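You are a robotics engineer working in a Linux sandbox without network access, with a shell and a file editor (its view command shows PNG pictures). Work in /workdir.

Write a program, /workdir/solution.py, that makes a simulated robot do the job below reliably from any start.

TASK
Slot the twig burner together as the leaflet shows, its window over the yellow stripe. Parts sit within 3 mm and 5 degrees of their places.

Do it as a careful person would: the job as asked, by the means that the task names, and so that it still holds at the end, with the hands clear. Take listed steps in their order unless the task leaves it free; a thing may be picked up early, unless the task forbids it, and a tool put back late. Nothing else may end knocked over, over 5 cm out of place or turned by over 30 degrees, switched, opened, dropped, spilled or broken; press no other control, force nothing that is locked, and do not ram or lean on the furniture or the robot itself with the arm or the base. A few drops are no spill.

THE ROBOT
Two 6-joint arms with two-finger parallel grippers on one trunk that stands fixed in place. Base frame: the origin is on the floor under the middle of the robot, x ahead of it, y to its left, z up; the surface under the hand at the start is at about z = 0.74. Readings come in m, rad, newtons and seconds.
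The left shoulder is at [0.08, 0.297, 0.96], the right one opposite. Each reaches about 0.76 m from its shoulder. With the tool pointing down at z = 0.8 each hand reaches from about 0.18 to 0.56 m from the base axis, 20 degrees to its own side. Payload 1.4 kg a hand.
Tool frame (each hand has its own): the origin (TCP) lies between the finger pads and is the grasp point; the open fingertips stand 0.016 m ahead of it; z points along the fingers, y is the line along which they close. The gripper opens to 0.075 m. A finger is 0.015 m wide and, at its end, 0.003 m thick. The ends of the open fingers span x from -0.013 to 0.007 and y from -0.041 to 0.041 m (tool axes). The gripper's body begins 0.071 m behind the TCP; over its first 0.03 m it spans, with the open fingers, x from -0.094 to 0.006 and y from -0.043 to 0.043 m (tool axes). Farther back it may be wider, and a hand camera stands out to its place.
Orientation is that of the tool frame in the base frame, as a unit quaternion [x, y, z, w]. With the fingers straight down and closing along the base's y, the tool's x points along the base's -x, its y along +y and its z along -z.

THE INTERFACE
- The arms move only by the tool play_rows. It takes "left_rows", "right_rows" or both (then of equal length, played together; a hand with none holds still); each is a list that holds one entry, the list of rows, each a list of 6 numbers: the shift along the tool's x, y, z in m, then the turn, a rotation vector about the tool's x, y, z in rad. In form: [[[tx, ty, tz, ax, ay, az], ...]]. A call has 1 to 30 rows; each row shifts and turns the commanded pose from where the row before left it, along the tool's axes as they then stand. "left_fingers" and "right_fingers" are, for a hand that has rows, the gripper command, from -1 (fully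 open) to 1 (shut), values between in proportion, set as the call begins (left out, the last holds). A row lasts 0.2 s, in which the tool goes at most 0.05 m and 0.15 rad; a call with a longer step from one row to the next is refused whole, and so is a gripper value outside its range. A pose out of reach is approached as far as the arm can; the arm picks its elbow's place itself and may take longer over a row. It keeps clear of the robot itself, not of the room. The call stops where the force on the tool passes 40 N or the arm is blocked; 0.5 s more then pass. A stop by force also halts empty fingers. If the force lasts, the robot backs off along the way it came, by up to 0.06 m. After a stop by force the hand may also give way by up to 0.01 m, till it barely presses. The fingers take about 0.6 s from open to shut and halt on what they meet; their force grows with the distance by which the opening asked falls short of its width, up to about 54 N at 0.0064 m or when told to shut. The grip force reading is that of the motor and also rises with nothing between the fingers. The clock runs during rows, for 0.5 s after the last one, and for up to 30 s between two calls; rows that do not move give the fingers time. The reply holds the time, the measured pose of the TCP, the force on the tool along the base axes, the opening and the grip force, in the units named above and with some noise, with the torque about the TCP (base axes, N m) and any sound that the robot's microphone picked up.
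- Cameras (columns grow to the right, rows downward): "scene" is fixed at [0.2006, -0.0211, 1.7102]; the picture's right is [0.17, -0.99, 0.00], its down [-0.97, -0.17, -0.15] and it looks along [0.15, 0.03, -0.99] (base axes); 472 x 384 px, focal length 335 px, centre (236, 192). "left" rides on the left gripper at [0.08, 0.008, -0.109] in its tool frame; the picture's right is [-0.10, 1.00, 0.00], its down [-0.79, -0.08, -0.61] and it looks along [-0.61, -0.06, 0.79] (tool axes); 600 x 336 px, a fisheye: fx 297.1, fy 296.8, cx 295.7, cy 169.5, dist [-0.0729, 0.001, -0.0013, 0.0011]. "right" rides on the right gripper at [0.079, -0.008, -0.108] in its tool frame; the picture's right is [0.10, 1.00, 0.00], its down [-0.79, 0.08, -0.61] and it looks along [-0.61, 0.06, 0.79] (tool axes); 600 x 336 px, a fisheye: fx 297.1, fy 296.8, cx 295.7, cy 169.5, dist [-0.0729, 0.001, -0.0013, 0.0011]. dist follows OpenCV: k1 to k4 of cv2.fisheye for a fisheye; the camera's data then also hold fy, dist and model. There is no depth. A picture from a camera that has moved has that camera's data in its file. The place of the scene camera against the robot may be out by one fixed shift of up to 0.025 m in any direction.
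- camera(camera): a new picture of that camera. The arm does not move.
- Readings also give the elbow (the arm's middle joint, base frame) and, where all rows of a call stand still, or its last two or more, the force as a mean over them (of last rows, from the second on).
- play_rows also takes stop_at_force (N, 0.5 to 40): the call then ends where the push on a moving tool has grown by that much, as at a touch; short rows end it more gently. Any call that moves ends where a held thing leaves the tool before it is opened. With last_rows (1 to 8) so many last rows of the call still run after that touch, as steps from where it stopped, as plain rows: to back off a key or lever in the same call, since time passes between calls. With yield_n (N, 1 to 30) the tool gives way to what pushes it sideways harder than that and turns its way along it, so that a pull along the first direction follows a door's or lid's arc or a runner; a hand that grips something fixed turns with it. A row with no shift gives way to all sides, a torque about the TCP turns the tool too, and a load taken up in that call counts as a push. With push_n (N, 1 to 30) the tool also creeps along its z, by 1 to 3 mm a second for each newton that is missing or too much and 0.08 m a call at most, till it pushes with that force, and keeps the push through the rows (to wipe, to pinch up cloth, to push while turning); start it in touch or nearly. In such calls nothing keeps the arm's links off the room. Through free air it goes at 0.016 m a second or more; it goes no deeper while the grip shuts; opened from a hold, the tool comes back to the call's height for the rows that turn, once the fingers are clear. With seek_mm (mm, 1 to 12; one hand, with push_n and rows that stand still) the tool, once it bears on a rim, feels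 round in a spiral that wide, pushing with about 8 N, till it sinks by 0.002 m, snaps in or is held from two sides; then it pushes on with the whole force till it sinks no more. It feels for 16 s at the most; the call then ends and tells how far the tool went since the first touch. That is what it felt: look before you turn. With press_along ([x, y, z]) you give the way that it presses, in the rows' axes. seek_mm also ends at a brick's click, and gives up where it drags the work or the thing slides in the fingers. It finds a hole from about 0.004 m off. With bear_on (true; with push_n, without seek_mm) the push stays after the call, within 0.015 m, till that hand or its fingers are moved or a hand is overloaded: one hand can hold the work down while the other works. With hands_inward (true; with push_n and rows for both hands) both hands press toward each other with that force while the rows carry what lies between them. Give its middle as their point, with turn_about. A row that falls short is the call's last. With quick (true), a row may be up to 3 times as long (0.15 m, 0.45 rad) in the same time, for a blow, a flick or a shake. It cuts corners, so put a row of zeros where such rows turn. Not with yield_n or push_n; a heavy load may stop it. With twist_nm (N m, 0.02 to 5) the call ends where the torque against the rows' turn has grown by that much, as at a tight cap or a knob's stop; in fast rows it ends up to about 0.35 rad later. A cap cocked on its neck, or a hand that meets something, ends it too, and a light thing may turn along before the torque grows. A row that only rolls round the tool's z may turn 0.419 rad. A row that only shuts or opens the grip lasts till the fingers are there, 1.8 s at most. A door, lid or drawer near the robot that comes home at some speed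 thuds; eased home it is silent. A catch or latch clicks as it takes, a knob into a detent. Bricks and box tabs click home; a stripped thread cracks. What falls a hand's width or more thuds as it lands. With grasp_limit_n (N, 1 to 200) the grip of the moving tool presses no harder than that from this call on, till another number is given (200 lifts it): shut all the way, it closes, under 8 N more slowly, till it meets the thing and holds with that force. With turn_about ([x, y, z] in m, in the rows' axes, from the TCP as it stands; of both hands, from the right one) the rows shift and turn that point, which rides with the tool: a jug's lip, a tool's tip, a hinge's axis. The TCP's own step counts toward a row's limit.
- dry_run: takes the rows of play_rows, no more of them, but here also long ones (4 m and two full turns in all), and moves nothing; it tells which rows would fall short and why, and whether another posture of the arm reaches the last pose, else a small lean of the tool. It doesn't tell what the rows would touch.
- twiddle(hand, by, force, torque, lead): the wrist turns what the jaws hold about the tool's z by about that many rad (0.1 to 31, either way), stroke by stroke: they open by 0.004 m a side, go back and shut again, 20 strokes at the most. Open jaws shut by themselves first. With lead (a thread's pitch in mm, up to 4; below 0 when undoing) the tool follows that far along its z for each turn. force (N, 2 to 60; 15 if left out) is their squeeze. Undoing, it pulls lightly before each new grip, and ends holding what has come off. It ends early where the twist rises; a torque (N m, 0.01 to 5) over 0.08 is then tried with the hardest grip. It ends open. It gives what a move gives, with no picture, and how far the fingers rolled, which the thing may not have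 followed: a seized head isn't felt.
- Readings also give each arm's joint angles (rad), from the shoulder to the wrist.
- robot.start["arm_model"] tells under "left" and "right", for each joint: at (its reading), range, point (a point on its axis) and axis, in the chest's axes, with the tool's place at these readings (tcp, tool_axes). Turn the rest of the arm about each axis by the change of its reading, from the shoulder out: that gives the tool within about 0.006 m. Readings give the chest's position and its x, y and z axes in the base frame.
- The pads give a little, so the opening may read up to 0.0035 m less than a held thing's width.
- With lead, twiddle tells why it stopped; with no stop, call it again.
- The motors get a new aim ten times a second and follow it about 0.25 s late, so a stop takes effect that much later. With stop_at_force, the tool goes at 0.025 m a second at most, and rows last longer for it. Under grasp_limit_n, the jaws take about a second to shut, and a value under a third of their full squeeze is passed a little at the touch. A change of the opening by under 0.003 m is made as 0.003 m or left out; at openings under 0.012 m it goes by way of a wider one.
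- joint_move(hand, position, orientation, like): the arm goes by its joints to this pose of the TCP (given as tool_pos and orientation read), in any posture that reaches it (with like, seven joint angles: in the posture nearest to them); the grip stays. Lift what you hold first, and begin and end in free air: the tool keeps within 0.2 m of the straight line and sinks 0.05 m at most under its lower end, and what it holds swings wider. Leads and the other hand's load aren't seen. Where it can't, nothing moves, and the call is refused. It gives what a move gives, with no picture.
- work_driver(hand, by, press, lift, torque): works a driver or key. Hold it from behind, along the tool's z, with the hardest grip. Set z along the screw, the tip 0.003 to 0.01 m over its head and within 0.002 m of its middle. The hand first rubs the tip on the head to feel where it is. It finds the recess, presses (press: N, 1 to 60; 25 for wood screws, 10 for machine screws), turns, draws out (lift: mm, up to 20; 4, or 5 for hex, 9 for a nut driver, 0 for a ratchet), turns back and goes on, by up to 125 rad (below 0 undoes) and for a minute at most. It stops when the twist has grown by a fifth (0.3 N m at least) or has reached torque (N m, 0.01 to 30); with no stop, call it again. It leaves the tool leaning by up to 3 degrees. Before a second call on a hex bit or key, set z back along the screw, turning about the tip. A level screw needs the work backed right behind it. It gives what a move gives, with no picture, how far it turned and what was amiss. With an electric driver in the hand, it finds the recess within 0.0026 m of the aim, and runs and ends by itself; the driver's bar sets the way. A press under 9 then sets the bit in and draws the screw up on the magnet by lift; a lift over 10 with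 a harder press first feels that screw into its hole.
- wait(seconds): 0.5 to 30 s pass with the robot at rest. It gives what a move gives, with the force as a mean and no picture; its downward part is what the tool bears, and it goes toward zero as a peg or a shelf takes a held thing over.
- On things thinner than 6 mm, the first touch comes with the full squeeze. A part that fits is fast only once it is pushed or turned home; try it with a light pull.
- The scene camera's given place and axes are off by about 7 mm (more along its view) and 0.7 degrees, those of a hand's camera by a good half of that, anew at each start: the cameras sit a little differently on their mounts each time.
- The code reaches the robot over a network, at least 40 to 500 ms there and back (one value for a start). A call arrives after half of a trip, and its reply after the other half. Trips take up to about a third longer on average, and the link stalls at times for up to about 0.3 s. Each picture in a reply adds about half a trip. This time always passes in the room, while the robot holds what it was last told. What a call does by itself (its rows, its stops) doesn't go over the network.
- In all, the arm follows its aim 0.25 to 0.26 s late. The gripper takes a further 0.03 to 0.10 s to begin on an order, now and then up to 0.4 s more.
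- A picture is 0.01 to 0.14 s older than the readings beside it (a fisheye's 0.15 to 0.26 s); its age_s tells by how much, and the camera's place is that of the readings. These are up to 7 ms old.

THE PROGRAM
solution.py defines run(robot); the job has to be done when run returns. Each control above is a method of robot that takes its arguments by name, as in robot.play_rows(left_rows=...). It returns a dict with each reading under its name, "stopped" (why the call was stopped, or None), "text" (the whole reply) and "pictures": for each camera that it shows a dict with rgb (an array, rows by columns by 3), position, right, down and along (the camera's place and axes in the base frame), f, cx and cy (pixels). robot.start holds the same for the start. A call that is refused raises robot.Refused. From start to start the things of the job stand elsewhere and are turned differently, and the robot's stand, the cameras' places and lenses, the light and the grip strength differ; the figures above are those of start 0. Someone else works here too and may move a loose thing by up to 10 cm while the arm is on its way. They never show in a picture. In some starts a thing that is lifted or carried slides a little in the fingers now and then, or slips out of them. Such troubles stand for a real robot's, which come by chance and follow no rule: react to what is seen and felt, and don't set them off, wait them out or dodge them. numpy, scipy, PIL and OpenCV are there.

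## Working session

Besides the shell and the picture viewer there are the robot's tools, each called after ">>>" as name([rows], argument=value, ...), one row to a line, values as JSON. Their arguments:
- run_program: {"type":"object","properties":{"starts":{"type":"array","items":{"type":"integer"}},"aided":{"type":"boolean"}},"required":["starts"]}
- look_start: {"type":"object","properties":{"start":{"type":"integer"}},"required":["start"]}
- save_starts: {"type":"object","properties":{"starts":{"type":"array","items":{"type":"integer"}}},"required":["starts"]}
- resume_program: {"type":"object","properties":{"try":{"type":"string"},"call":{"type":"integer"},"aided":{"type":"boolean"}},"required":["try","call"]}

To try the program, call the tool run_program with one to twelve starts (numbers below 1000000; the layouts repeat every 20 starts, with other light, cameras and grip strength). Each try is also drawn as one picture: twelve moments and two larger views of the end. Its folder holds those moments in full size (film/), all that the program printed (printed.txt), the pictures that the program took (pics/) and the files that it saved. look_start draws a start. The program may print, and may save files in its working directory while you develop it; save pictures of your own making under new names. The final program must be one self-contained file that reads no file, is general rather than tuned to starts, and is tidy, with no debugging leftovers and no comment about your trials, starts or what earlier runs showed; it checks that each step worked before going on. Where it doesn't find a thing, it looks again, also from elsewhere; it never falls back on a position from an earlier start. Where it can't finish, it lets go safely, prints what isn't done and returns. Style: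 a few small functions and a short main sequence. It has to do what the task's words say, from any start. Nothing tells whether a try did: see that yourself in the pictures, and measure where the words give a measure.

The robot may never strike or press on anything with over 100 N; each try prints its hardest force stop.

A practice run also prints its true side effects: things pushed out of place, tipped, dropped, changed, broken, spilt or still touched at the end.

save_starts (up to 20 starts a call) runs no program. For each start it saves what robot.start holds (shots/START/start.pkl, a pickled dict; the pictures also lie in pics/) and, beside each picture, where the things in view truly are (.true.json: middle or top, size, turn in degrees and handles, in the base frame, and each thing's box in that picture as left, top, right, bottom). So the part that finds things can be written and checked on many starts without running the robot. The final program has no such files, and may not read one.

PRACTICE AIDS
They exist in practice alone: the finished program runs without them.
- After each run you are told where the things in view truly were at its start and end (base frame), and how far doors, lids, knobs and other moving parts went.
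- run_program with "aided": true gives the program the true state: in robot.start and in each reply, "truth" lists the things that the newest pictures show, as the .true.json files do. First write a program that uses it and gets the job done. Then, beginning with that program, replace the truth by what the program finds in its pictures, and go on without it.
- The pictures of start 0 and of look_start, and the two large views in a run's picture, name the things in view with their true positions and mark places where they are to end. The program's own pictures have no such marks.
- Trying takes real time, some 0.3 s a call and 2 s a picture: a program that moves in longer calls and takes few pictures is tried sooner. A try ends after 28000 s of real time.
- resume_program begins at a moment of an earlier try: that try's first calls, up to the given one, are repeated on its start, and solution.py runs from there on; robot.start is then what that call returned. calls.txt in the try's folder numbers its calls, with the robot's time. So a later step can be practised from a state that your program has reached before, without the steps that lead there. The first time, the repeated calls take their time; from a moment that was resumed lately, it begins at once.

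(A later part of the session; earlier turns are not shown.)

```bash
cd /workdir && cat src/60_plan.py src/65_fitting.py
```

```text
# ---------------------------------------------------------------- planning

TOP = ((0.5, 0, TABLE - 0.5), (1, 1, 0.5))
TRUNK = [((-0.1, 0, 0.826), (0.262, 0.45, 0.028)), ((0, 0, 1), (0.07, 0.07, 1))]  # the deck and the mast
UNSEEN = ((0.5, 0, TABLE), (0.33, 0.5, 0.16))  # where things may stand that have not been found

Grip = namedtuple('Grip', 'arm hold lean span flip')


def box_gap(balls, boxes):
    """How far each set of balls stays from these boxes, each given by its pose and its half sizes."""
    gap = np.full(balls.shape[:-1], 1.)
    for place, half in boxes:
        out = np.abs(carry(inverse(place), balls[..., :3])) - half
        gap = np.minimum(gap, np.linalg.norm(np.maximum(out, 0), axis=-1) + np.minimum(out.max(-1), 0))
    return (gap - balls[..., 3]).min(-1)


def clearance(bench, arm, angles, opening, skip=(), keep_out=(), fingers=True):
    """How far the arm stays in each posture from the table, the things on it, the trunk and the other arm."""
    balls, other = arm.balls(angles, opening), bench.other(arm)
    trunk = [(pose(middle), half) for middle, half in TRUNK]
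    boxes = [(pose(middle), half) for middle, half in [TOP] + [UNSEEN] * bench.wary]
    boxes += [body.box for body in bench.bodies if body.holder is not arm and body not in skip]
    gaps = [box_gap(balls if fingers else balls[..., :9 + len(HAND_BALLS), :], boxes), box_gap(balls, trunk),
            box_gap(arm.balls(angles, opening, truly=False), trunk) - 0.008]
    for ball in [] if other in skip else np.vstack([other.balls(other.angles, other.opening), *keep_out]):
        gaps.append((np.linalg.norm(balls[..., :3] - ball[:3], axis=-1) - balls[..., 3]).min(-1) - ball[3] - 0.018)
    return np.min(gaps, 0)


def waypoints(bench, arm, ends):
    """Postures above and round the ends of a way and between them, with the hand tilted as at the ends or more."""
    tools = arm.chain.forward(ends)[0]
    middles = [pose((tools[0, :3, 3] + tools[1, :3, 3]) / 2, tool[:3, :3]) for tool in tools]
    anywhere = [pose(bench.rng.uniform((0.22, -0.35, 0.9), (0.5, 0.35, 1.08)), tool[:3, :3]) for tool in list(tools) * 20]
    vias = []
    for tool in list(tools) + middles:
        back = unit((arm.chain.points[0] - tool[:3, 3]) * (1, 1, 0))
        side = np.cross(Z, back)
        for up, lean in ((0.025, 0), (0.05, 0), (0.09, 0), (0.13, 0), (0.18, 0), (0.06, 0.2), (0.1, 0.35), (0.15, 0.5)):
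            for away in (0 * back, 0.05 * back, 0.11 * back, 0.07 * side, -0.07 * side):
                vias.append(pose(tool[:3, 3] + up * Z + away, lean * side) @ pose(turn=tool[:3, :3]))
    angles, room = arm.chain.solve(vias + anywhere)
    return angles[room > 0.08]


def route(bench, arm, goal, opening):
    """The postures of a short free way to this posture, or None."""
    def gaps(angles):
        return clearance(bench, arm, angles, opening)

    ends = np.array([arm.angles, goal])
    spots, tight = arm.chain.forward(ends)[0][:, :3, 3], gaps(ends)
    for margin in (0.022, 0.012):
        nodes = np.vstack([ends, waypoints(bench, arm, ends)])
        gap = np.r_[1, 1, gaps(nodes[2:])]
        nodes, gap = nodes[gap > margin], gap[gap > margin]
        length = np.linalg.norm((nodes[:, None] - nodes) * (4, 4, 3, 2, 1.5, 1), axis=2)
        cost = length + 0.3 + 10 * np.maximum(0.06 - gap, 0)
        free = set()
        for _ in range(400):
            before = dijkstra(cost, indices=0, return_predecessors=True)[1]
            if before[1] < 0:
                break
            way = [1]
            while way[0]:
                way.insert(0, before[way[0]])
            for a, b in set(zip(way, way[1:])) - free:
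                angles = np.linspace(nodes[a], nodes[b], int(length[a, b] * 8) + 5)
                gone = np.linalg.norm(arm.chain.forward(angles)[0][:, None, :3, 3] - spots, axis=2)
                if np.any(gaps(angles) < np.minimum(margin, (tight - 0.002 + 0.15 * gone).min(1))):
                    cost[a, b] = cost[b, a] = 0
                    cost[[a, b]] *= 1.03
                    break
                free.add((a, b))
            else:
                return nodes[way[1:]]


def go(bench, arm, goal, opening=None):
    """Takes the tool to this pose through free air."""
    for _ in range(3):
        way = route(bench, arm, arm.posture(goal), max(arm.opening, opening or 0))
        if way is None:
            continue
        if arm.travel(way, pace=0.025 if arm.held else 0.04, rest=2, opening=opening):
            return
        if np.linalg.norm(step_of(inverse(arm.tool) @ goal) * (1, 1, 1, 0.1, 0.1, 0.1)) < 0.02:
            return
    raise Trouble(f'the {arm.side} hand finds no free way')


def park(bench, arm):
    goal = pointing((0.29, 0.41 * arm.sign, 1), 15 * arm.sign, 10)
    if np.linalg.norm(arm.tool[:3, 3] - goal[:3, 3]) > 0.04:
        go(bench, arm, goal)


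def watch(bench, arm, bodies, focus, keep_out=()):
    """Takes the arm's camera to where it sees these bodies best round a point; tells whether it got there."""
    tools = []
    for yaw in range(-165, 181, 15):
        for pitch in range(0, 61, 12):
            for distance, tilt in ((0.16, 18), (0.2, 12), (0.2, 24), (0.25, 18), (0.25, 30), (0.32, 24), (0.36, 20)):
                spot = arm.mount[:3, 3] + distance * np.array([-np.sin(tilt * DEG), 0, np.cos(tilt * DEG)])
                tools.append(pointing(focus, yaw, pitch) @ pose(-spot))
    tools = np.array(tools)
    angles, room = arm.postures(tools)
    tools, angles = tools[room > 0.12], angles[room > 0.12]
    free = clearance(bench, arm, angles, 0.075, keep_out=keep_out) > 0.02
    tools = bench.rng.permutation(tools[free])[:70]
    for tool in sorted(tools, key=lambda tool: bench.blur(arm, tool, bodies, focus))[:8]:
        with suppress(Trouble):
            go(bench, arm, tool, 0.075)
            return True
    return False


def headroom(bench, part):
    """How far a part has to rise to be clear of what it stands in."""
    points = carry(part.pose, part.shape.point)
    balls = np.c_[points, np.full(len(points), MM)]
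    tops = [carry(body.pose, body.shape.a)[:, 2].max() for body in bench.bodies
            if body is not part and box_gap(balls, [body.box]) < 0]
    return max(tops, default=TABLE + 0.012) - points[:, 2].min() + 0.018


def strain(bench, arm, part, tools, lift):
    """A cost for holding the part at each of these tool poses and so much higher; infinite where it cannot be done."""
    angles, room = arm.postures(np.concatenate([tools, raised(tools, lift)]))
    opening = min(max(part.spans) * MM + 0.02, 0.075)
    gap = clearance(bench, arm, angles, opening, [part, bench.other(arm)], fingers=False)
    room, gap = room.reshape(2, -1).min(0), gap.reshape(2, -1).min(0)
    failures = sum(np.abs(angles[:len(tools)] - posture).max(1) < 0.15 for posture in part.failed)
    cost = np.interp(room, (0, 0.05, 0.25), (3, 1.2, 0)) + np.interp(gap, (0, 0.004, 0.02), (2.5, 1, 0)) + failures
    return np.where((room > 0.01) & (gap > 0), cost, np.inf)


def best_grip(bench, part, berth):
    """The best way to take a part and set it on this berth, or None."""
    options = list(product(range(0, 360, 180 // len(part.spans)), range(-25, 61, 5), part.shifts))
    holds = np.array([part.grip(*option) for option in options])
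    base = np.array([abs(pitch - 15) / 30 + (yaw % 180) / 120 + abs(shift) / 60 for yaw, pitch, shift in options])
    best = (np.inf, None)
    for arm in bench.arms:
        picks = {lean: strain(bench, arm, part, part.pose @ part.leaning(lean) @ holds, headroom(bench, part)) + abs(lean) / 20
                 for lean in part.leans}
        seats = {flip: strain(bench, arm, part, berth.base.pose @ berth.place @ pose(turn=flip * DEG * Z) @ holds, berth.entry + 0.02)
                 for flip in (0, 180)}
        for lean, flip in product(picks, seats):
            cost = base + picks[lean] + seats[flip]
            index = cost.argmin()
            if cost[index] < best[0]:
                span = part.spans[options[index][0] % 180 // 90] * MM
                best = cost[index], Grip(arm, holds[index], lean, span, pose(turn=flip * DEG * Z))
                chosen = options[index] + (lean, round(float(picks[lean][index]), 1), round(float(seats[flip][index]), 1))
    if best[1]: say('  grip', best[1].arm.side, chosen)
    return best[1]


# ---------------------------------------------------------------- slotting in

def facing(part, berth):
    """The pose of a berth, turned whichever way round lies nearer to the part."""
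    place = berth.base.pose @ berth.place
    return place if place[:3, 0] @ part.pose[:3, 0] > 0 else place @ pose(turn=np.pi * Z)


def sits(part, berth):
    """Whether the part's lower end is believed to be down in this berth."""
    corners = np.array(list(product((-1, 1), (-1, 1), (0,)))) * part.shape.half
    miss = (carry(inverse(facing(part, berth)) @ part.pose, corners) - corners) / MM
    return np.all(np.abs(miss) < (4 if berth is part.seat else 9, 4, 4.5)) and miss[:, 2].mean() < 3


class Fitting:
    """Moves a held part about a berth. Offsets are in mm and degrees, and count from where its leading corner
    is level with the rim; x and y point to the two walls that this corner is to find."""

    def __init__(self, bench, part, berth, flip):
        self.bench, self.part, self.arm, self.berth = bench, part, part.holder, berth
        self.place, self.depth, self.eyes = berth.place @ flip, berth.entry / MM, []
        self.sides = bench.parts[3:5] if berth is part.seat and part in bench.parts[5:7] else []
        self.cornered = berth is part.seat and part.corner.any()
        aside = self.place[:3, 3] * (1, 1, 0)
        outward = self.place[:3, 1] @ (aside if aside.any() else carry(inverse(berth.base.pose), self.arm.chain.points[0]))
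        self.signs = np.array([np.sign(inverse(part.place)[0, 0]), np.sign(outward) or 1, 1])
        self.corner = pose(part.corner * self.signs)

    @property
    def rim(self):
        return raised(self.berth.base.pose @ self.place, self.berth.entry) @ self.corner

    @property
    def offset(self):
        return (inverse(self.rim) @ self.part.pose @ self.corner)[:3, 3] * self.signs / MM

    def goal(self, x, y, z, roll=0, pitch=0):
        """The tool's pose for these offsets. Where the slits guide the part, they are left some play to do so."""
        step = np.r_[self.signs * (x, y, z) * MM, -roll * self.signs[1] * DEG, pitch * self.signs[0] * DEG, 0]
        if self.sides and self.eyes and self.offset[2] < -10:
            play = doubt((0, 1, 0), (0.7, 0, 0.7))
            step += np.clip(step_of(inverse(self.rim) @ self.part.pose @ self.corner) - step, -play, play)
        return stepped(self.rim, step) @ inverse(self.part.place @ self.corner)

    def post_lookout(self):
        """Brings the free hand's camera to where it sees the part go in, if there is such a place."""
        other, self.eyes = self.bench.other(self.arm), []
        tools = [self.goal(0, 0, z) for z in (-self.depth, -self.depth / 2, 35)] + [self.goal(0, 0, 0, 6, 5)]
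        swept = [self.arm.balls(self.arm.posture(tool), 0.03) for tool in tools]
        found = watch(self.bench, other, [self.part, self.berth.base] + self.sides, self.rim[:3, 3], swept)
        self.eyes, self.lag = [other] * found + [self.arm], self.arm.aim @ inverse(self.arm.tool)

    def line_up(self):
        """Sights the held part and its berth; tells whether the berth is still about where it was."""
        bench, base = self.bench, self.berth.base
        for shift in (0.7, 4):
            bench.jog(base, shift)
            for side in self.sides:
                side.loosen(doubt(0.3, (0.3 if bench.parts[5].done else 3, 0, 0.3)))
            seen = [bench.look(eye, base, self.part, *(self.sides or bench.riders(base)))[base] for eye in self.eyes]
            if True in seen or False not in seen:
                return True
        return False

    def hover(self, *offsets):
        """Comes down to these offsets and tells whether the way was free; if so, notes how far the aim lies from the tool."""
        goal = self.goal(*offsets)
        self.arm.glide(raised(goal, 7 * MM))
        self.arm.settle(raised(goal, 5 * MM), 1.5 * MM, 2)
        for _ in range(2):
            self.arm.glide(goal, pace=3 * MM)
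            if self.offset[2] < offsets[2] + 4:
                self.lag = self.arm.aim @ inverse(self.arm.tool)
                return True
        return False

    def relax(self):
        """Stops pressing."""
        self.arm.sweep([self.lag @ self.arm.tool], 8 * MM)

    def back_out(self):
        self.relax()
        for level in np.linspace(self.offset[2], 18, int(abs(self.offset[2] - 18) / 30) + 2)[1:]:
            self.arm.glide(self.goal(*self.offset[:2] * (1, not self.sides), level + 4), pace=8 * MM)

    def aim(self, x, y, z, roll=0, pitch=0, bear_x=0, bear_y=0):
        """The aim for these offsets. To bear sideways, the wrist is told to swing the corner so much farther."""
        rim, wrist = self.rim, self.arm.chain.forward(self.arm.angles)[1][4]
        swing = np.cross(rim[:3, :3] @ (self.signs * (bear_x, bear_y, 0) * MM), Z) / (wrist[2] - rim[2, 3])
        rise = max(np.cross(swing, rim[:3, 3] - wrist)[2], 0)
        return pose(wrist - rise * Z, swing) @ pose(-wrist) @ self.lag @ self.goal(x, y, z, roll, pitch)

    def push(self, *stops, pace=2.5 * MM):
        """Aims at these offsets in turn; the soft joints yield to what the part meets."""
        self.arm.sweep([self.aim(*stop) for stop in stops], pace, 0.02)
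        say('    ', np.array(stops[-1]), self.offset)
        return self.offset

    def find_wall(self, tilt):
        """Draws the leading corner across the rim until it drops in and meets the wall."""
        landed = self.push((-3, -3, -3.5, *tilt))[2]
        for bear in range(6, 31, 6) if landed < 3 else ():
            _, across, height = self.push((-3, -3, -3.5 - bear / 15, *tilt, 0, bear), pace=1.2 * MM)
            dropped = height < min(landed - 0.9, 0.3) or height < -2.5
            if across > (-1 if dropped else 5):
                return dropped
        return landed < 3

    def corner_first(self, roll=5, pitch=4):
        """Sets one corner into the pocket, draws it to the two walls and then rights the part."""
        self.arm.settle(self.goal(-3, 6, 22, roll, pitch), 3 * MM, 2)
        self.arm.glide(self.goal(-3, 4, 10, roll, pitch), pace=8 * MM)
        if not self.hover(-3, -3, 3, roll, pitch) or not self.find_wall((roll, pitch)):
            return
        if self.push((-3, 0, -6, roll, pitch, 0, 8), (-3, 0, -9, roll, pitch, 0, 3))[2] > -1:
            return
        bear, x = 8, -3
        for _ in range(5):
            bear, before = bear + min(2.5 - x, 7), x
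            x = self.push((0, 0, -8, roll, pitch, bear, 4))[0]
            if x > -0.2 or -1.7 < x < before + 0.3:
                break
        firm = 8 if self.part.corner[1] > 0.02 else 3
        self.push((0, 0, -8, roll, pitch, bear, 1.35 * firm), (0, 0, -9, 0, pitch, bear, firm),
                  (0, 0, -12, 0, -0.5, bear - 3, firm), (0, 0, -self.depth - 9))

    def lower(self, x, z, y=0, pitch=0):
        """Steers down to this height, and tells whether it got there."""
        for level in np.linspace(self.offset[2], z, int(abs(self.offset[2] - z) / 14) + 2)[1:]:
            for _ in range(2):
                self.arm.glide(self.goal(x, y, level, 0, pitch), pace=4 * MM)
                say('     lower', detail(self), np.array([x, y, level, pitch]), self.offset)
                if self.offset[2] < level + 3.5:
                    break
            else:
                self.relax()
                return False
        return True

    def steer(self, *offsets):
        self.arm.settle(self.goal(*offsets), 1 * MM)
        say('     steer', detail(self), np.array(offsets), self.offset)

    def ease(self, x, z, pitch=0):
        """Lowers the part; where it jams, backs off a little and goes on."""
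        for _ in range(3):
            if self.lower(x, z, 0, pitch):
                return True
            self.steer(x, 0, self.offset[2] + 8, 0, pitch)
        return False

    def straight(self):
        """Sets the part down level, and where it stays on the rim tries again a little to either side."""
        self.hover(0, 0, 4)
        for y in (0, 0.8, -0.8, 1.6, -1.6):
            self.steer(0, y, 2.5)
            if self.lower(0, -5.5, y):
                return self.lower(0, -self.depth)

    def face(self, side):
        """Makes the slit for this side plate the leading corner, and returns the offset at which it catches that
        plate: a little short of where the plate leans to, since from there it can only yield back."""
        spots = carry(inverse(self.berth.base.pose @ self.place) @ side.pose, np.array([(-48, 0, 62), (48, 0, 62)]) * MM)
        along = spots[np.abs(spots[:, 1]).argmin(), 0]
        self.signs[0] = np.sign(along)
        self.corner = pose(48 * MM * self.signs[0] * X)
        return 0.8 * (abs(along) / MM - 48)

    def catch(self, side, pitch, depth, righting=0.):
        """Brings a slit over its side plate, which any touch may tip, and lowers it onto that plate,
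        losing `righting` degrees of tilt for each mm of lean so that the other slit does not bind."""
        x = self.face(side)
        for turn in range(8):
            if abs(x - self.offset[0]) > 1 or not -54 < self.offset[2] < -48:
                self.steer(x, 0, -51.5, 0, pitch)
            self.line_up()
            x = self.face(side)
            say('     side', np.array([x]), self.offset)
            if abs(x - self.offset[0]) < 1.2 + turn / 6 and self.lower(x, depth, pitch=pitch + righting * max(x, 0)):
                return True
        return False

    def interlock(self, pitch=5.5):
        """Slides an end plate down the slits of the side plates: so far to one side that both their mouths guide
        its lower edge, and tilted, so that its own slits catch one plate after the other."""
        second, first = sorted(self.sides, key=self.face)
        x = np.clip(5 - self.face(second), 0, 5)
        self.face(first)
        self.hover(x, 0, 5, 0, pitch)
        self.steer(x, 0, 4, 0, pitch)
        if self.ease(x, -49, pitch) and self.catch(first, pitch, -63.5) and self.catch(second, -pitch, -61, 0.35):
            if self.ease(0, -66):
                self.ease(0, -self.depth)

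    def insert(self):
        """Slots the part in and presses it home; tells whether it is seen to sit."""
        self.interlock() if self.sides else self.corner_first() if self.cornered else self.straight()
        for _ in range(3):
            if self.offset[2] > 4.5 - self.depth:
                return False
            self.arm.glide(raised(self.arm.tool, -4 * MM))
            self.bench.jog(self.berth.base, 0.5)
            self.bench.check_hold(self.arm, *self.eyes[:-1])
            note('tried', self.arm, self.part)
            if self.offset[2] < 1.5 - self.depth:
                break
        return sits(self.part, self.berth)
```

```bash
cd /workdir && cat src/20_picture.py src/40_arm.py; cat devtail.py build.py res.py res4.py
```

```text
# ---------------------------------------------------------------- pictures

class Picture:
    """A picture with its lens."""

    def __init__(self, data):
        self.data = data
        axes = Rotation.from_matrix(np.array([data['right'], data['down'], data['along']]).T).as_matrix()
        self.given = pose(data['position'], axes)
        self.rgb = np.asarray(data['rgb'], np.float32)
        self.height, self.width = self.rgb.shape[:2]
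        pale = self.rgb.min(2) * (self.rgb.max(2) < 250)
        white = self.rgb[pale >= np.percentile(pale, 95)].mean(0) + 1
        red, green, blue = np.moveaxis(255 * (self.rgb / 255 * np.clip(white.mean() / white, 0.87, 1.15)) ** 2.2, 2, 0)
        tint = cv2.GaussianBlur(np.dstack([red - blue, red + blue - 2 * green]), (0, 0), 0.7)
        self.tones = np.dstack([(red + green + blue) / 3, tint[..., 0] * 0.7, tint[..., 1] * 0.3])

    def project(self, points):
        """Pixels of points that are given in the camera's frame."""
        d, flat = self.data, points[..., :2]
        if 'dist' not in d:
            return flat / np.maximum(points[..., 2:], 1e-3) * d['f'] + (d['cx'], d['cy'])
        radius = np.linalg.norm(flat, axis=-1, keepdims=True) + 1e-12
        angle = np.arctan2(radius, points[..., 2:])
        bent = angle * np.polyval(np.r_[d['dist'][::-1], 1], np.minimum(angle, 1.5) ** 2)
        return flat / radius * bent * (d['f'], d['fy']) + (d['cx'], d['cy'])

    def shows(self, pixels, border=3):
        u, v = pixels[..., 0], pixels[..., 1]
        inside = (u > border) & (v > border) & (u < self.width - 1 - border) & (v < self.height - 1 - border)
        if 'dist' in self.data:
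            inside &= np.hypot(u - self.data['cx'], v - self.data['cy']) < 296 - border
        return inside

    def read(self, image, pixels):
        flat = pixels.reshape(len(pixels), -1, 2).astype(np.float32)
        values = cv2.remap(image, flat, None, cv2.INTER_LINEAR, borderMode=cv2.BORDER_REPLICATE)
        return values.reshape(pixels.shape[:-1] + image.shape[2:])


class Edges:
    """The edge pieces of a shape that a picture should show, and the steps of tone found across each."""

    def __init__(self, picture, shape, place, others):
        """`place` is the shape's pose in the camera's frame; `others` lists shapes with such poses."""
        eye = inverse(place)[:3, 3]
        sight = unit(eye - shape.point)
        faces = np.c_[shape.face[shape.edge], shape.beside[shape.edge]]
        facing = np.where(faces >= 0, np.sum(shape.normal[faces] * sight[:, None], 2), -1)
        points = carry(place, shape.point)
        pixel = picture.project(points)
        along = picture.project(carry(place, shape.point + shape.reach)) - pixel
        keep = np.flatnonzero((facing.max(1) > 0.02) & picture.shows(pixel) & (np.linalg.norm(along, axis=1) > 1))
        for other, other_place in others:
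            back = inverse(other_place)
            keep = keep[~other.hides(back[:3, 3], carry(back, points[keep]))]
        self.picture, self.index, self.pixel, self.along = picture, keep, pixel[keep], along[keep]
        self.across = unit(self.along) @ np.array([[0, 1], [-1, 0]])
        moved = [picture.project(points[keep] + 1e-5 * axis) for axis in place[:3, :3].T]
        slope = np.stack([np.sum((m - self.pixel) * self.across, 1) / 1e-5 for m in moved], 1)
        self.slope = np.c_[slope, np.cross(shape.point[keep], slope)]

    def search(self, span, most=6):
        """Finds the strongest steps within `span` pixels of each piece."""
        offsets = np.arange(-np.ceil(span) - 3, np.ceil(span) + 3.1, 0.5)
        grid = (self.pixel[:, None, None] + offsets[:, None, None] * self.across[:, None, None]
                + np.linspace(-0.8, 0.8, 5)[:, None] * self.along[:, None, None])
        profile = self.picture.read(self.picture.tones, grid).mean(2)
        change = 2 * gaussian_filter1d(profile, 1.2, axis=1, order=1)
        size = np.linalg.norm(change, axis=2) * self.picture.shows(grid[:, :, 2], 1)
        level = 2.2 * gaussian_filter1d(profile[..., 0], 3, axis=1)[:, 1:-1] + 6
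        before, here, after = size[:, :-2], size[:, 1:-1], size[:, 2:]
        peaks = np.where((here > before) & (here >= after) & (before > 0) & (after > 0), here / level, 0)
        spot = offsets[1:-1] + 0.25 * (before - after) / np.minimum(before - 2 * here + after, -1e-9)
        order = np.argsort(-peaks, axis=1)[:, :most]
        self.size = np.take_along_axis(peaks, order, 1)
        self.offset = np.where(self.size > 0, np.take_along_axis(spot, order, 1), 1e3)
        self.worth = self.size ** 3 / (self.size ** 3 + 0.02 ** 3)
        self.worth *= np.sqrt(self.size / (self.size.max(1, keepdims=True) + 1e-9))

    def weights(self, steps, blur):
        miss = self.offset - (steps @ self.slope.T)[..., None]
        return miss, self.worth * np.exp(-0.5 * np.minimum((miss / blur) ** 2, 50))

    def match(self, spread, rng):
        """The step of the shape, drawn from the covariance `spread`, that best lays its edges on the picture's."""
        wide = np.sqrt(np.sum(self.slope @ spread * self.slope, 1))
        span = np.clip(3 * np.percentile(wide, 80), 3, 45)
        self.search(span, int(4 + span / 4))
        root = np.linalg.cholesky(spread + 1e-14 * np.eye(6))
        prior = np.linalg.inv(root @ root.T)
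        blur = np.clip(span / 10, 0.8, 2.5)
        line = np.arange(-span - 3, span + 3, 0.5)
        table = np.log1p(4 * np.sum(self.worth[:, None] * np.exp(-0.5 * ((self.offset[:, None] - line[:, None]) / blur) ** 2), 2))
        draws = rng.normal(size=(int(300 * span), 6))
        cell = np.clip((draws @ (self.slope @ root).T - line[0]) * 2 + 0.5, 0, len(line) - 1).astype(int)
        rough = table[np.arange(len(table)), cell].sum(1) / 4 - 0.5 * np.sum(draws ** 2, 1)
        steps = np.vstack([np.zeros(6), draws[np.argsort(-rough)[:30]] @ root.T])
        for blur in np.r_[np.geomspace(blur, 0.6, 7), 0.6, 0.6]:
            miss, near = self.weights(steps, blur)
            share = near / (near.sum(2, keepdims=True) + 0.15)
            firm = np.einsum('hn,ni,nj->hij', share.sum(2), self.slope, self.slope, optimize=True) / (2 * blur) ** 2
            pull = np.sum(share * miss, 2) @ self.slope / (2 * blur) ** 2 - steps @ prior
            steps = steps + np.linalg.solve(firm + prior, pull[..., None])[..., 0]
        miss, near = self.weights(steps, 0.6)
        score = np.log1p(4 * near.sum(2)).sum(1) / 4 - 0.5 * np.sum(steps @ prior * steps, 1)
        best = score.argmax()
        self.step, self.firm = steps[best], firm[best]
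        self.met = near[best].sum(1) / (near[best].sum(1) + 0.15)


# ---------------------------------------------------------------- arms

JOINTS = [0, 1, 3, 4, 5, 6]
GIVE = np.array([0, 0.8, 0.65, 5.3, 5.3, 0]) * DEG  # how far the joints yield to each N m of load
HAND_BALLS = np.array([(x, y, -80, 24) for x in (-75, -45, -12) for y in (-40, 0, 40)]
                      + [(-44, 0, -122, 38), (82, 0, -112, 22), (50, 0, -118, 12), (20, 0, -118, 12)]) * MM
FINGER_BALLS = np.array([(3, 1, 9, 7), (-1, 2, -4, 10), (-4, 5, -22, 13), (-24, 4, -24, 13),
                         (-8, 11, -46, 17), (-40, 9, -46, 17), (-70, 9, -56, 17)]) * MM


class Chain:
    """The joints of an arm. Its methods take many postures or poses at a time."""

    def __init__(self, start, side):
        model = start['arm_model'][side]
        chest = pose(start['chest position'], np.array(start['chest axes']).T)
        self.at, self.limits = np.array(model['at'])[JOINTS], np.array(model['range'])[JOINTS]
        self.points = carry(chest, np.array(model['point'])[JOINTS])
        self.axes = unit(np.array(model['axis'])[JOINTS] @ chest[:3, :3].T)
        self.tool = chest @ pose(model['tcp'], Rotation.from_matrix(np.array(model['tool_axes']).T).as_matrix())
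        self.crossed = np.cross(self.axes[:, None], -np.eye(3))

    def forward(self, angles):
        """The tool's pose, and a point on each joint's axis with its direction."""
        turn = (angles - self.at)[..., None, None]
        joints = np.zeros(angles.shape + (4, 4)) + np.eye(4)
        joints[..., :3, :3] += np.sin(turn) * self.crossed + (1 - np.cos(turn)) * (self.crossed @ self.crossed)
        joints[..., :3, 3] = self.points - np.einsum('...jab,jb->...ja', joints[..., :3, :3], self.points)
        for j in range(1, 6):
            joints[..., j, :, :] = joints[..., j - 1, :, :] @ joints[..., j, :, :]
        points, axes = (np.einsum('...jab,jb->...ja', joints[..., :3, :3], v) for v in (self.points, self.axes))
        return joints[..., 5, :, :] @ self.tool, points + joints[..., :3, 3], axes

    def clip(self, angles):
        return np.clip(angles, self.limits[:, 0] + 0.01, self.limits[:, 1] - 0.01)

    def solve(self, goals, near=None, bent=0):
        """The joint angles for these poses, less `bent`, and how far each posture stays from the ends of the range."""
        goals = np.asarray(goals)
        if near is None:
            ahead = goals[..., :3, 3] - self.points[0]
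            heading = np.arctan2(ahead[..., 1], ahead[..., 0])
            facing = np.arctan2(-goals[..., 0, 1], goals[..., 1, 1])
            roll = (heading - facing + np.pi) % (2 * np.pi) - np.pi
            near = np.stack([heading, roll], -1) @ np.eye(6)[[0, 5]] * self.axes[0, 2] + (0, 0.5, 1.5, 0.8, 1.57, 0)
        angles = np.zeros(goals.shape[:-2] + (6,)) + near
        for _ in range(20):
            tool, points, axes = self.forward(angles)
            turn = Rotation.from_matrix(goals[..., :3, :3] @ np.swapaxes(tool[..., :3, :3], -1, -2)).as_rotvec()
            miss = np.concatenate([goals[..., :3, 3] - tool[..., :3, 3], turn], -1)
            if np.abs(miss).max() < 1e-6:
                break
            rates = np.concatenate([np.cross(axes, tool[..., None, :3, 3] - points), axes], -1)
            step = np.linalg.solve(rates @ np.swapaxes(rates, -1, -2) + 1e-5 * np.eye(6), rates @ miss[..., None])[..., 0]
            angles += step / np.maximum(1, np.abs(step).max(-1, keepdims=True) / 0.4)
        stretch = np.linalg.norm(points[..., 3, :] - points[..., 1, :], axis=-1)
        full = np.linalg.norm(np.diff(self.points[1:4], axis=0), axis=1).sum()
        hand = np.einsum('...ab,nb->...na', tool[..., :3, :], [(0.085, 0, -0.115, 1), (-0.08, 0, -0.08, 1), (0, 0, 0, 1)])
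        upper = np.linspace(points[..., 1, :] - 0.04 * Z, points[..., 2, :], 6)
        folded = np.linalg.norm(upper[..., None, :] - hand, axis=-1).min((0, -1))
        angles = angles - bent
        room = np.minimum(angles - self.limits[:, 0], self.limits[:, 1] - angles).min(-1)
        room = np.minimum(room, 10 * np.minimum(full - stretch, folded - 0.09))
        return angles, np.where(np.abs(miss).max(-1) < 1e-4, room, -1)


class Arm:
    """An arm with its camera. `read` is the tool's pose as the motors tell it, `tool` as it is believed to be."""

    ERRORS = np.r_[np.full(6, 0.02),                    # joint offsets
                   0, 0.003, 0.004, 0.015, 0.02, 0.01,  # sag for each N m of weight
                   np.full(6, 0.001),                   # backlash
                   np.full(6, 0.0012),                  # what changes with each move
                   doubt(3, 0.3),                       # the shoulder's place
                   doubt((3, 3, 5), 0.3)]               # the camera's place

    def __init__(self, robot, belief, side):
        self.robot, self.belief, self.side, self.sign = robot, belief, side, 1 if side == 'left' else -1
        self.chain = Chain(robot.start, side)
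        self.cells = belief.enrol(self, self.ERRORS)
        self.errors = np.zeros(len(self.cells))
        self.errors[12] = 0.002
        self.angles, self.lash, self.held, self.grasp = self.chain.at, np.zeros(6), None, 0
        self.take(robot.start)
        self.aim = self.read
        self.mount = inverse(self.read) @ Picture(robot.start['pictures'][side]).given

    def correct(self, change):
        self.errors += change
        self.refresh()

    def loosen(self, doubts):
        self.belief.cover[self.cells[:6], self.cells[:6]] += np.square(doubts)

    def bends(self, angles):
        """How the joints' true angles differ from these readings with each of the errors."""
        tool, points, axes = self.chain.forward(angles)
        centres = np.vstack([(points[1:3] + points[2:4]) / 2, points[4:], carry(tool, (-0.044, 0, -0.08)), tool[:3, 3]])
        weights = np.r_[15, 10, 5, 4, 7, self.held.weight if self.held else 0]
        torque = [axes[j] @ np.cross(centres - points[j], -Z)[max(j - 1, 0):].T @ weights[max(j - 1, 0):] for j in range(6)]
        return np.hstack([np.eye(6), np.diag(torque), np.diag(self.lash), np.eye(6)])

    def refresh(self):
        shoulder = pose(self.chain.points[0])
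        self.base = stepped(shoulder, self.errors[24:30]) @ inverse(shoulder)
        bent, points, axes = self.chain.forward(self.angles + self.bend @ self.errors[:24])
        self.tool = self.base @ bent @ inverse(self.chain.forward(self.angles)[0]) @ self.read
        self.rates = np.hstack([np.c_[np.cross(points, axes), axes].T @ self.bend, adjoint(shoulder)])

    def slopes(self):
        return self.belief.slopes(self.cells[:30], self.rates)

    def camera(self):
        """The camera's believed pose and its slopes."""
        place = stepped(self.tool @ self.mount, self.errors[30:])
        return place, self.slopes() + self.belief.slopes(self.cells[30:], adjoint(place))

    def take(self, reply):
        self.reply = reply
        self.opening = reply[self.side + '_width']
        self.shape = hand_shape(self.opening / MM)
        turn = Rotation.from_quat(reply[self.side + '_orientation']).as_matrix()
        self.arrive(pose(reply[self.side + '_tool_pos'], turn), np.array(reply[self.side + '_joint angles'])[JOINTS])

    def arrive(self, read, near):
        """Notes a new reading; the farther the joints went, the less of their last error holds."""
        angles = self.chain.solve(read, near)[0]
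        went, self.angles, self.read = angles - self.angles, angles, read
        self.lash = np.clip(self.lash - went / 0.0022, -1, 1)
        kept = np.exp(-np.abs(went) / 0.01 - np.abs(went).max() / 0.03)
        passing = self.cells[18:24]
        self.errors[18:24] *= kept
        self.belief.rewrite(passing, self.belief.slopes(passing, np.diag(kept)), np.diag((1 - kept ** 2) * self.ERRORS[18:24] ** 2))
        self.loosen(np.sqrt(np.abs(went)) * 0.0015)
        self.bend = self.bends(angles)
        self.refresh()

    def posture(self, goal):
        """The readings of the joints at which the tool truly is at this pose."""
        angles = self.chain.solve(inverse(self.base) @ goal)[0]
        return angles - self.bends(angles) @ self.errors[:24]

    def postures(self, goals):
        """The same for many poses, more roughly, with the room that the joints have left."""
        return self.chain.solve(inverse(self.base) @ goals, bent=self.bend @ self.errors[:24])

    def play(self, aims, rest=1, opening=None, **options):
        """Plays one row to each of these poses and tells whether they all ran."""
        aims, lag = [self.aim] + list(aims), self.aim @ inverse(self.read)
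        rows = [step_of(inverse(a) @ b).tolist() for a, b in zip(aims, aims[1:])] + [[0.] * 6] * rest
        if opening is not None:
            options[self.side + '_fingers'] = float(np.clip(1 - opening / 0.0375, -1, 1))
        for first in range(0, len(rows), 30):
            self.take(self.robot.play_rows(**{self.side + '_rows': [rows[first:first + 30]]}, **options))
            stopped, short = self.reply['stopped'], 'out of reach' in self.reply['text']
            self.aim = self.read if stopped else lag @ self.read if short else aims[-1]
            if self.held and self.opening < self.grasp - 1.5 * MM:
                raise Slip
            if stopped or short:
                return False
        return True

    def sweep(self, aims, pace, turn=0.08, **options):
        """Takes the aim straight to each of these poses in turn."""
        way = [self.aim]
        for aim in aims:
            step = step_of(inverse(way[-1]) @ aim)
            way += between(way[-1], aim, int(max(np.linalg.norm(step[:3]) / pace, np.linalg.norm(step[3:]) / turn)) + 1)
        return self.play(way[1:], **options)

    def travel(self, postures, pace=0.035, **options):
        """Goes through these postures by the joints, aiming higher by as much as the load draws them down."""
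        tools, points, axes = self.chain.forward(postures)
        torques = np.sum(axes * np.cross(tools[:, None, :3, 3] - points, -Z), 2) * (self.held.weight if self.held else 0)
        way, aims = [self.chain.solve(self.aim, self.angles)[0], *self.chain.clip(postures - GIVE * torques)], []
        if not self.held and np.abs(way[0] - self.angles).max() > 0.05:
            way[0], self.aim = self.angles, self.read
        for a, b in zip(way, way[1:]):
            tools = self.chain.forward(np.linspace(a, b, 9))[0]
            steps = np.array([step_of(step) for step in inverse(tools[:-1]) @ tools[1:]])
            need = max(np.linalg.norm(steps[:, :3], axis=1).max() / pace, np.linalg.norm(steps[:, 3:], axis=1).max() / 0.13)
            aims += list(self.chain.forward(np.linspace(a, b, int(8 * need) + 2)[1:])[0])
        return self.play(aims, **options)

    def glide(self, goal, pace=0.015, **options):
        """Goes straight toward this pose, by as much as it now lacks."""
        angles = self.chain.solve(self.aim @ inverse(self.tool) @ goal, self.angles)[0]
        return self.sweep([self.chain.forward(self.chain.clip(angles))[0]], pace, **options)

    def settle(self, goal, within=1.2 * MM, tries=4):
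        """Corrects what the soft joints leave over."""
        for _ in range(tries):
            miss = step_of(inverse(self.tool) @ goal)
            if np.linalg.norm(miss * (1, 1, 1, 0.08, 0.08, 0.08)) < within:
                break
            self.glide(goal)

    def grip(self, opening, **options):
        self.play([], rest=4, opening=opening, **options)

    def balls(self, angles, opening, truly=True):
        """Balls (x, y, z, radius) round the arm, the hand, its fingers and its load, in many postures:
        where they truly are, or where the robot takes them to be."""
        tool, points, _ = self.chain.forward(angles + truly * self.bend @ self.errors[:24])
        finger = FINGER_BALLS + (0, opening / 2, 0, 0)
        hand = np.vstack([HAND_BALLS, finger, finger * (1, -1, 1, 1)] + ([self.held.balls()] if self.held and truly else []))
        links = [points[..., j, :] * (1 - t) + points[..., j + 1, :] * t for j in (1, 2) for t in np.arange(1, 6) / 5]
        links = np.stack(links[2:] + [points[..., 4, :]], -2)
        centres = np.concatenate([links, hand[:, :3] @ np.swapaxes(tool[..., :3, :3], -1, -2) + tool[..., None, :3, 3]], -2)
        radii = np.r_[np.full(links.shape[-2], 0.046), hand[:, 3]]
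        centres = carry(self.base, centres) if truly else centres
        return np.concatenate([centres, np.broadcast_to(radii[:, None], centres.shape[:-1] + (1,))], -1)


# ================================================================ development only
import pickle, time, traceback, base64, zlib
np.set_printoptions(precision=1, suppress=True, linewidth=220)
DEV = dict(calls=0, pics=0, looks=[], marks=[], bench=None, log=open('log.txt', 'w'), truth={})
def say(*a): print(*a, file=DEV['log'], flush=True)
def snapshot(b):
    def keep(o): return {k: (v.copy() if isinstance(v, np.ndarray) else v) for k, v in vars(o).items() if isinstance(v, (np.ndarray, float, int, bool, str)) or v is None}
    A = [dict(keep(a), chain=keep(a.chain), reply={k: v for k, v in a.reply.items() if k not in ('pictures', 'truth', 'arm_model')}, held=a.held and a.held.name) for a in b.arms]
    B = [dict(keep(o), holder=o.holder and o.holder.side, at=None if not getattr(o, 'berth', None) else 'seat' if o.done else 'slot') for o in [b.foot] + b.combs + b.parts + [b.leaflet, b.overhead]]
    return dict(arms=A, bodies=B, cover=b.belief.cover.copy(), extra=keep(b))
def restore(b, s):
    bodies = [b.foot] + b.combs + b.parts + [b.leaflet, b.overhead]
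    for a, d in zip(b.arms, s['arms']):
        d = dict(d); vars(a.chain).update(d.pop('chain')); held = d.pop('held')
        vars(a).update({k: (v.copy() if isinstance(v, np.ndarray) else v) for k, v in d.items()}); a.held = next((o for o in bodies if o.name == held), None); a.shape = hand_shape(a.opening / MM)
    for o, d in zip(bodies, s['bodies']):
        vars(o).update({k: v for k, v in d.items() if k == 'place'}); o.holder = next((a for a in b.arms if a.side == d['holder']), None)
        if isinstance(o, Part): o.berth = getattr(o, d['at']) if d.get('at') else None if 'at' in d or d['taken'] and not d['done'] else o.seat if d['done'] else o.slot
    b.belief.cover = s['cover'].copy(); vars(b).update(s['extra'])
def checkpoint(b, name):
    DEV['marks'].append((name, DEV['calls'], snapshot(b))); say('== mark', name, 'call', DEV['calls'])
def note(tag, arm, part):
    b = DEV['bench']; e = step_of(inverse(facing(part, part.seat)) @ part.pose)
    sd = np.sqrt(np.diag(b.belief.spread(adjoint(inverse(part.pose)) @ (part.slopes() - b.foot.slopes()))))
    g = step_of(pose(part.height * Z) @ inverse(pose(part.height * Z))) if not part.holder else None
    say('  >', tag, 'off', e[:3] / MM, e[3:] / DEG, 'sd', sd[:3] / MM, sd[3:] / DEG, 'F', np.array(arm.reply.get(arm.side + '_mean force', arm.reply[arm.side + '_contact_force'])), 'w', arm.opening, 'lag', (arm.read - arm.aim)[:3, 3] / MM,
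        'tcp in part', (inverse(part.pose) @ arm.tool)[:3, 3] / MM, 'call', DEV['calls'])
def detail(f):
    R = f.rim[:3, :3]; now = step_of(inverse(f.rim) @ f.part.pose @ f.corner); a = f.arm
    top = (inverse(f.rim) @ a.tool)[:3, 3] / MM
    lag = step_of(inverse(f.rim) @ a.aim @ inverse(a.read) @ f.rim)
    return 'rot (%.1f %.1f %.1f)' % tuple(now[3:] / DEG) + ' lag (%.0f %.0f %.0f / %.1f %.1f %.1f)' % tuple(np.r_[lag[:3] / MM, lag[3:] / DEG]) + ' F (%.1f %.1f %.1f)' % tuple(R.T @ a.reply.get(a.side + '_mean force', a.reply[a.side + '_contact_force'])) + ' sg %d %d' % tuple(f.signs[:2])
class Spy:
    def __init__(s, robot): s.robot = robot; s.start = robot.start; s.Refused = robot.Refused
    def __getattr__(s, name):
        def call(**kw):
            r = getattr(s.robot, name)(**kw); DEV['calls'] += 1
            for x in r.get('truth') or []: DEV['truth'].setdefault(x['name'], {})[DEV['calls']] = DEV['truth'].get(x['name'], {}).get(DEV['calls'], []) + [x]
            if name == 'camera': DEV['pics'] += 1
            odd = [l for l in r['text'].split('\n') if not l.startswith(('left_', 'right_', 'time_s', 'chest', 'truth')) and 'joints allow' not in l and not l.startswith('stops so far')]
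            if name != 'camera' and (r['stopped'] or any(odd)): say('  !', DEV['calls'], name, ' '.join(odd)[:200])
            return r
        return call
_snap, _sight = Bench.snap, Bench.sight
def snap(b, arm):
    p = _snap(b, arm); DEV['looks'].append(dict(call=DEV['calls'], side=arm.side, state=snapshot(b), data=p.data, seen=[]))
    say(''); print('look', len(DEV['looks']) - 1, arm.side[0], end=' ', file=DEV['log'])
    return p
_match, _ematch = Bench.match, Edges.match
def ematch(e, *a): _ematch(e, *a); DEV['edges'] = e
def match(b, *a, **k):
    DEV['edges'] = None; m = _match(b, *a, **k); k or DEV.setdefault('matches', []).append((m, DEV['edges'])); return m
Bench.match, Edges.match = match, ematch
def sight(b, picture, arm, body, *a, **k):
    DEV['matches'] = []; before = inverse(arm.camera()[0]) @ (arm.tool if body is arm else body.pose)
    r = _sight(b, picture, arm, body, *a, **k); m, e = DEV['matches'][0]; tag = ''
    if len(DEV['matches']) > 1:
        k_ = max(range(1, len(DEV['matches'])), key=lambda i: DEV['matches'][i][0].quality * (DEV['matches'][i][0].count > 25)); w = DEV['matches'][k_][0]
        if w.count > 25 and w.quality > max(m.quality + 0.1, 0.6): tag = f' SLID{m.quality:.2f}'; m, e = DEV['matches'][k_]
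    d = step_of(inverse(before) @ inverse(arm.camera()[0]) @ (arm.tool if body is arm else body.pose))
    name = getattr(body, 'name', 'fingers')
    if m.count:
        print(f"| {name} {'ok' if r else 'NO'} n{m.count} q{m.quality:.2f} d{np.linalg.norm(d[:3]) / MM:.1f}/{np.linalg.norm(d[3:]) / DEG:.1f}{tag}", end=' ', file=DEV['log'])
        if DEV['looks']: DEV['looks'][-1]['seen'].append((name, r, e.pixel + e.across * (e.slope @ e.step)[:, None], e.along, e.met))
    return r
Bench.snap, Bench.sight = snap, sight
_say = say
def say(*a): _say('\n' + a[0], *a[1:]) if a[0] and DEV.get('open') else _say(*a); DEV['open'] = not a[0]
_init = Bench.__init__
def init(b, robot):
    if RESUME:
        s = pickle.loads(zlib.decompress(base64.b64decode(RESUME))); robot.start = s['start']; DEV['calls'] = s['call']
    _init(b, robot); DEV['bench'] = b
    if RESUME: restore(b, s['state'])
Bench.__init__ = init
_run = run
def run(robot):
    spy = Spy(robot); t = time.process_time()
    try: (RESUME_RUN if RESUME else _run)(spy)
    except Exception: say('\n'.join(l for l in traceback.format_exc().split('\n') if 'File' in l or 'Error' in l or 'Trouble:' in l)); print(traceback.format_exc().split('\n')[-2])
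    start = {k: v for k, v in spy.start.items() if k != 'truth'}
    pickle.dump(dict(start=start, looks=DEV['looks'], marks=DEV['marks'], truth=DEV['truth']), open('dev.pkl', 'wb'))
    print('calls', DEV['calls'], 'pics', DEV['pics'], 'cpu', round(time.process_time() - t))
"""build.py [final] | [resume TRY MARK script]"""
import sys,glob,pickle,base64,zlib,numpy as np
src=''.join(open(f).read() for f in sorted(glob.glob('/workdir/src/[0-8]*.py')))
if sys.argv[1:2]!=['final']:
    extra='RESUME = None\n'
    if sys.argv[1:2]==['resume']:
        d=pickle.load(open(glob.glob(f'/workdir/runs/{sys.argv[2]}*/dev.pkl')[0],'rb'))
        want,_,k=sys.argv[3].partition('#'); name,call,state=[m for m in d['marks'] if m[0]==want][int(k or -1)]
        for p in d['start']['pictures'].values(): p['rgb']=np.zeros_like(p['rgb'])
        extra='RESUME = %r\nMARK = %r\n'%(base64.b64encode(zlib.compress(pickle.dumps(dict(start=d['start'],state=state,call=call)))).decode(),name)+open(sys.argv[4]).read()
        print('call',call)
    elif sys.argv[1:2]==['with']: extra+=open(sys.argv[2]).read()
    src+='\n'+extra+open('/workdir/devtail.py').read()
open('/workdir/solution.py','w').write(src); compile(src,'s','exec')
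def RESUME_RUN(robot):
    b = Bench(robot); what, name = MARK.split(' ', 1); b.surveyed = True
    p = b.parts[[p.name for p in b.parts].index(name)]
    try:
        if what == 'fit': p.home = p.slot; fit(b, p, p.seat, inverse(b.foot.pose @ p.seat.place) @ facing(p, p.seat))
        if what == 'slip': seek(b, p, True)
        build(b)
    finally: free_hands(b)
def RESUME_RUN(robot):
    b = Bench(robot); what, name = MARK.split(' ', 1); b.surveyed = True
    p = b.parts[[p.name for p in b.parts].index(name)]
    a = min(b.arms, key=lambda a: a.opening); a.grip(0.016); a.glide(raised(a.tool, 0.045))
    seek(b, p, True); note('found', b.arms[0], p); say('done', p.done)
    if not p.done: assemble(b, p)
    else: assemble(b, b.parts[b.parts.index(p) + 1])
```

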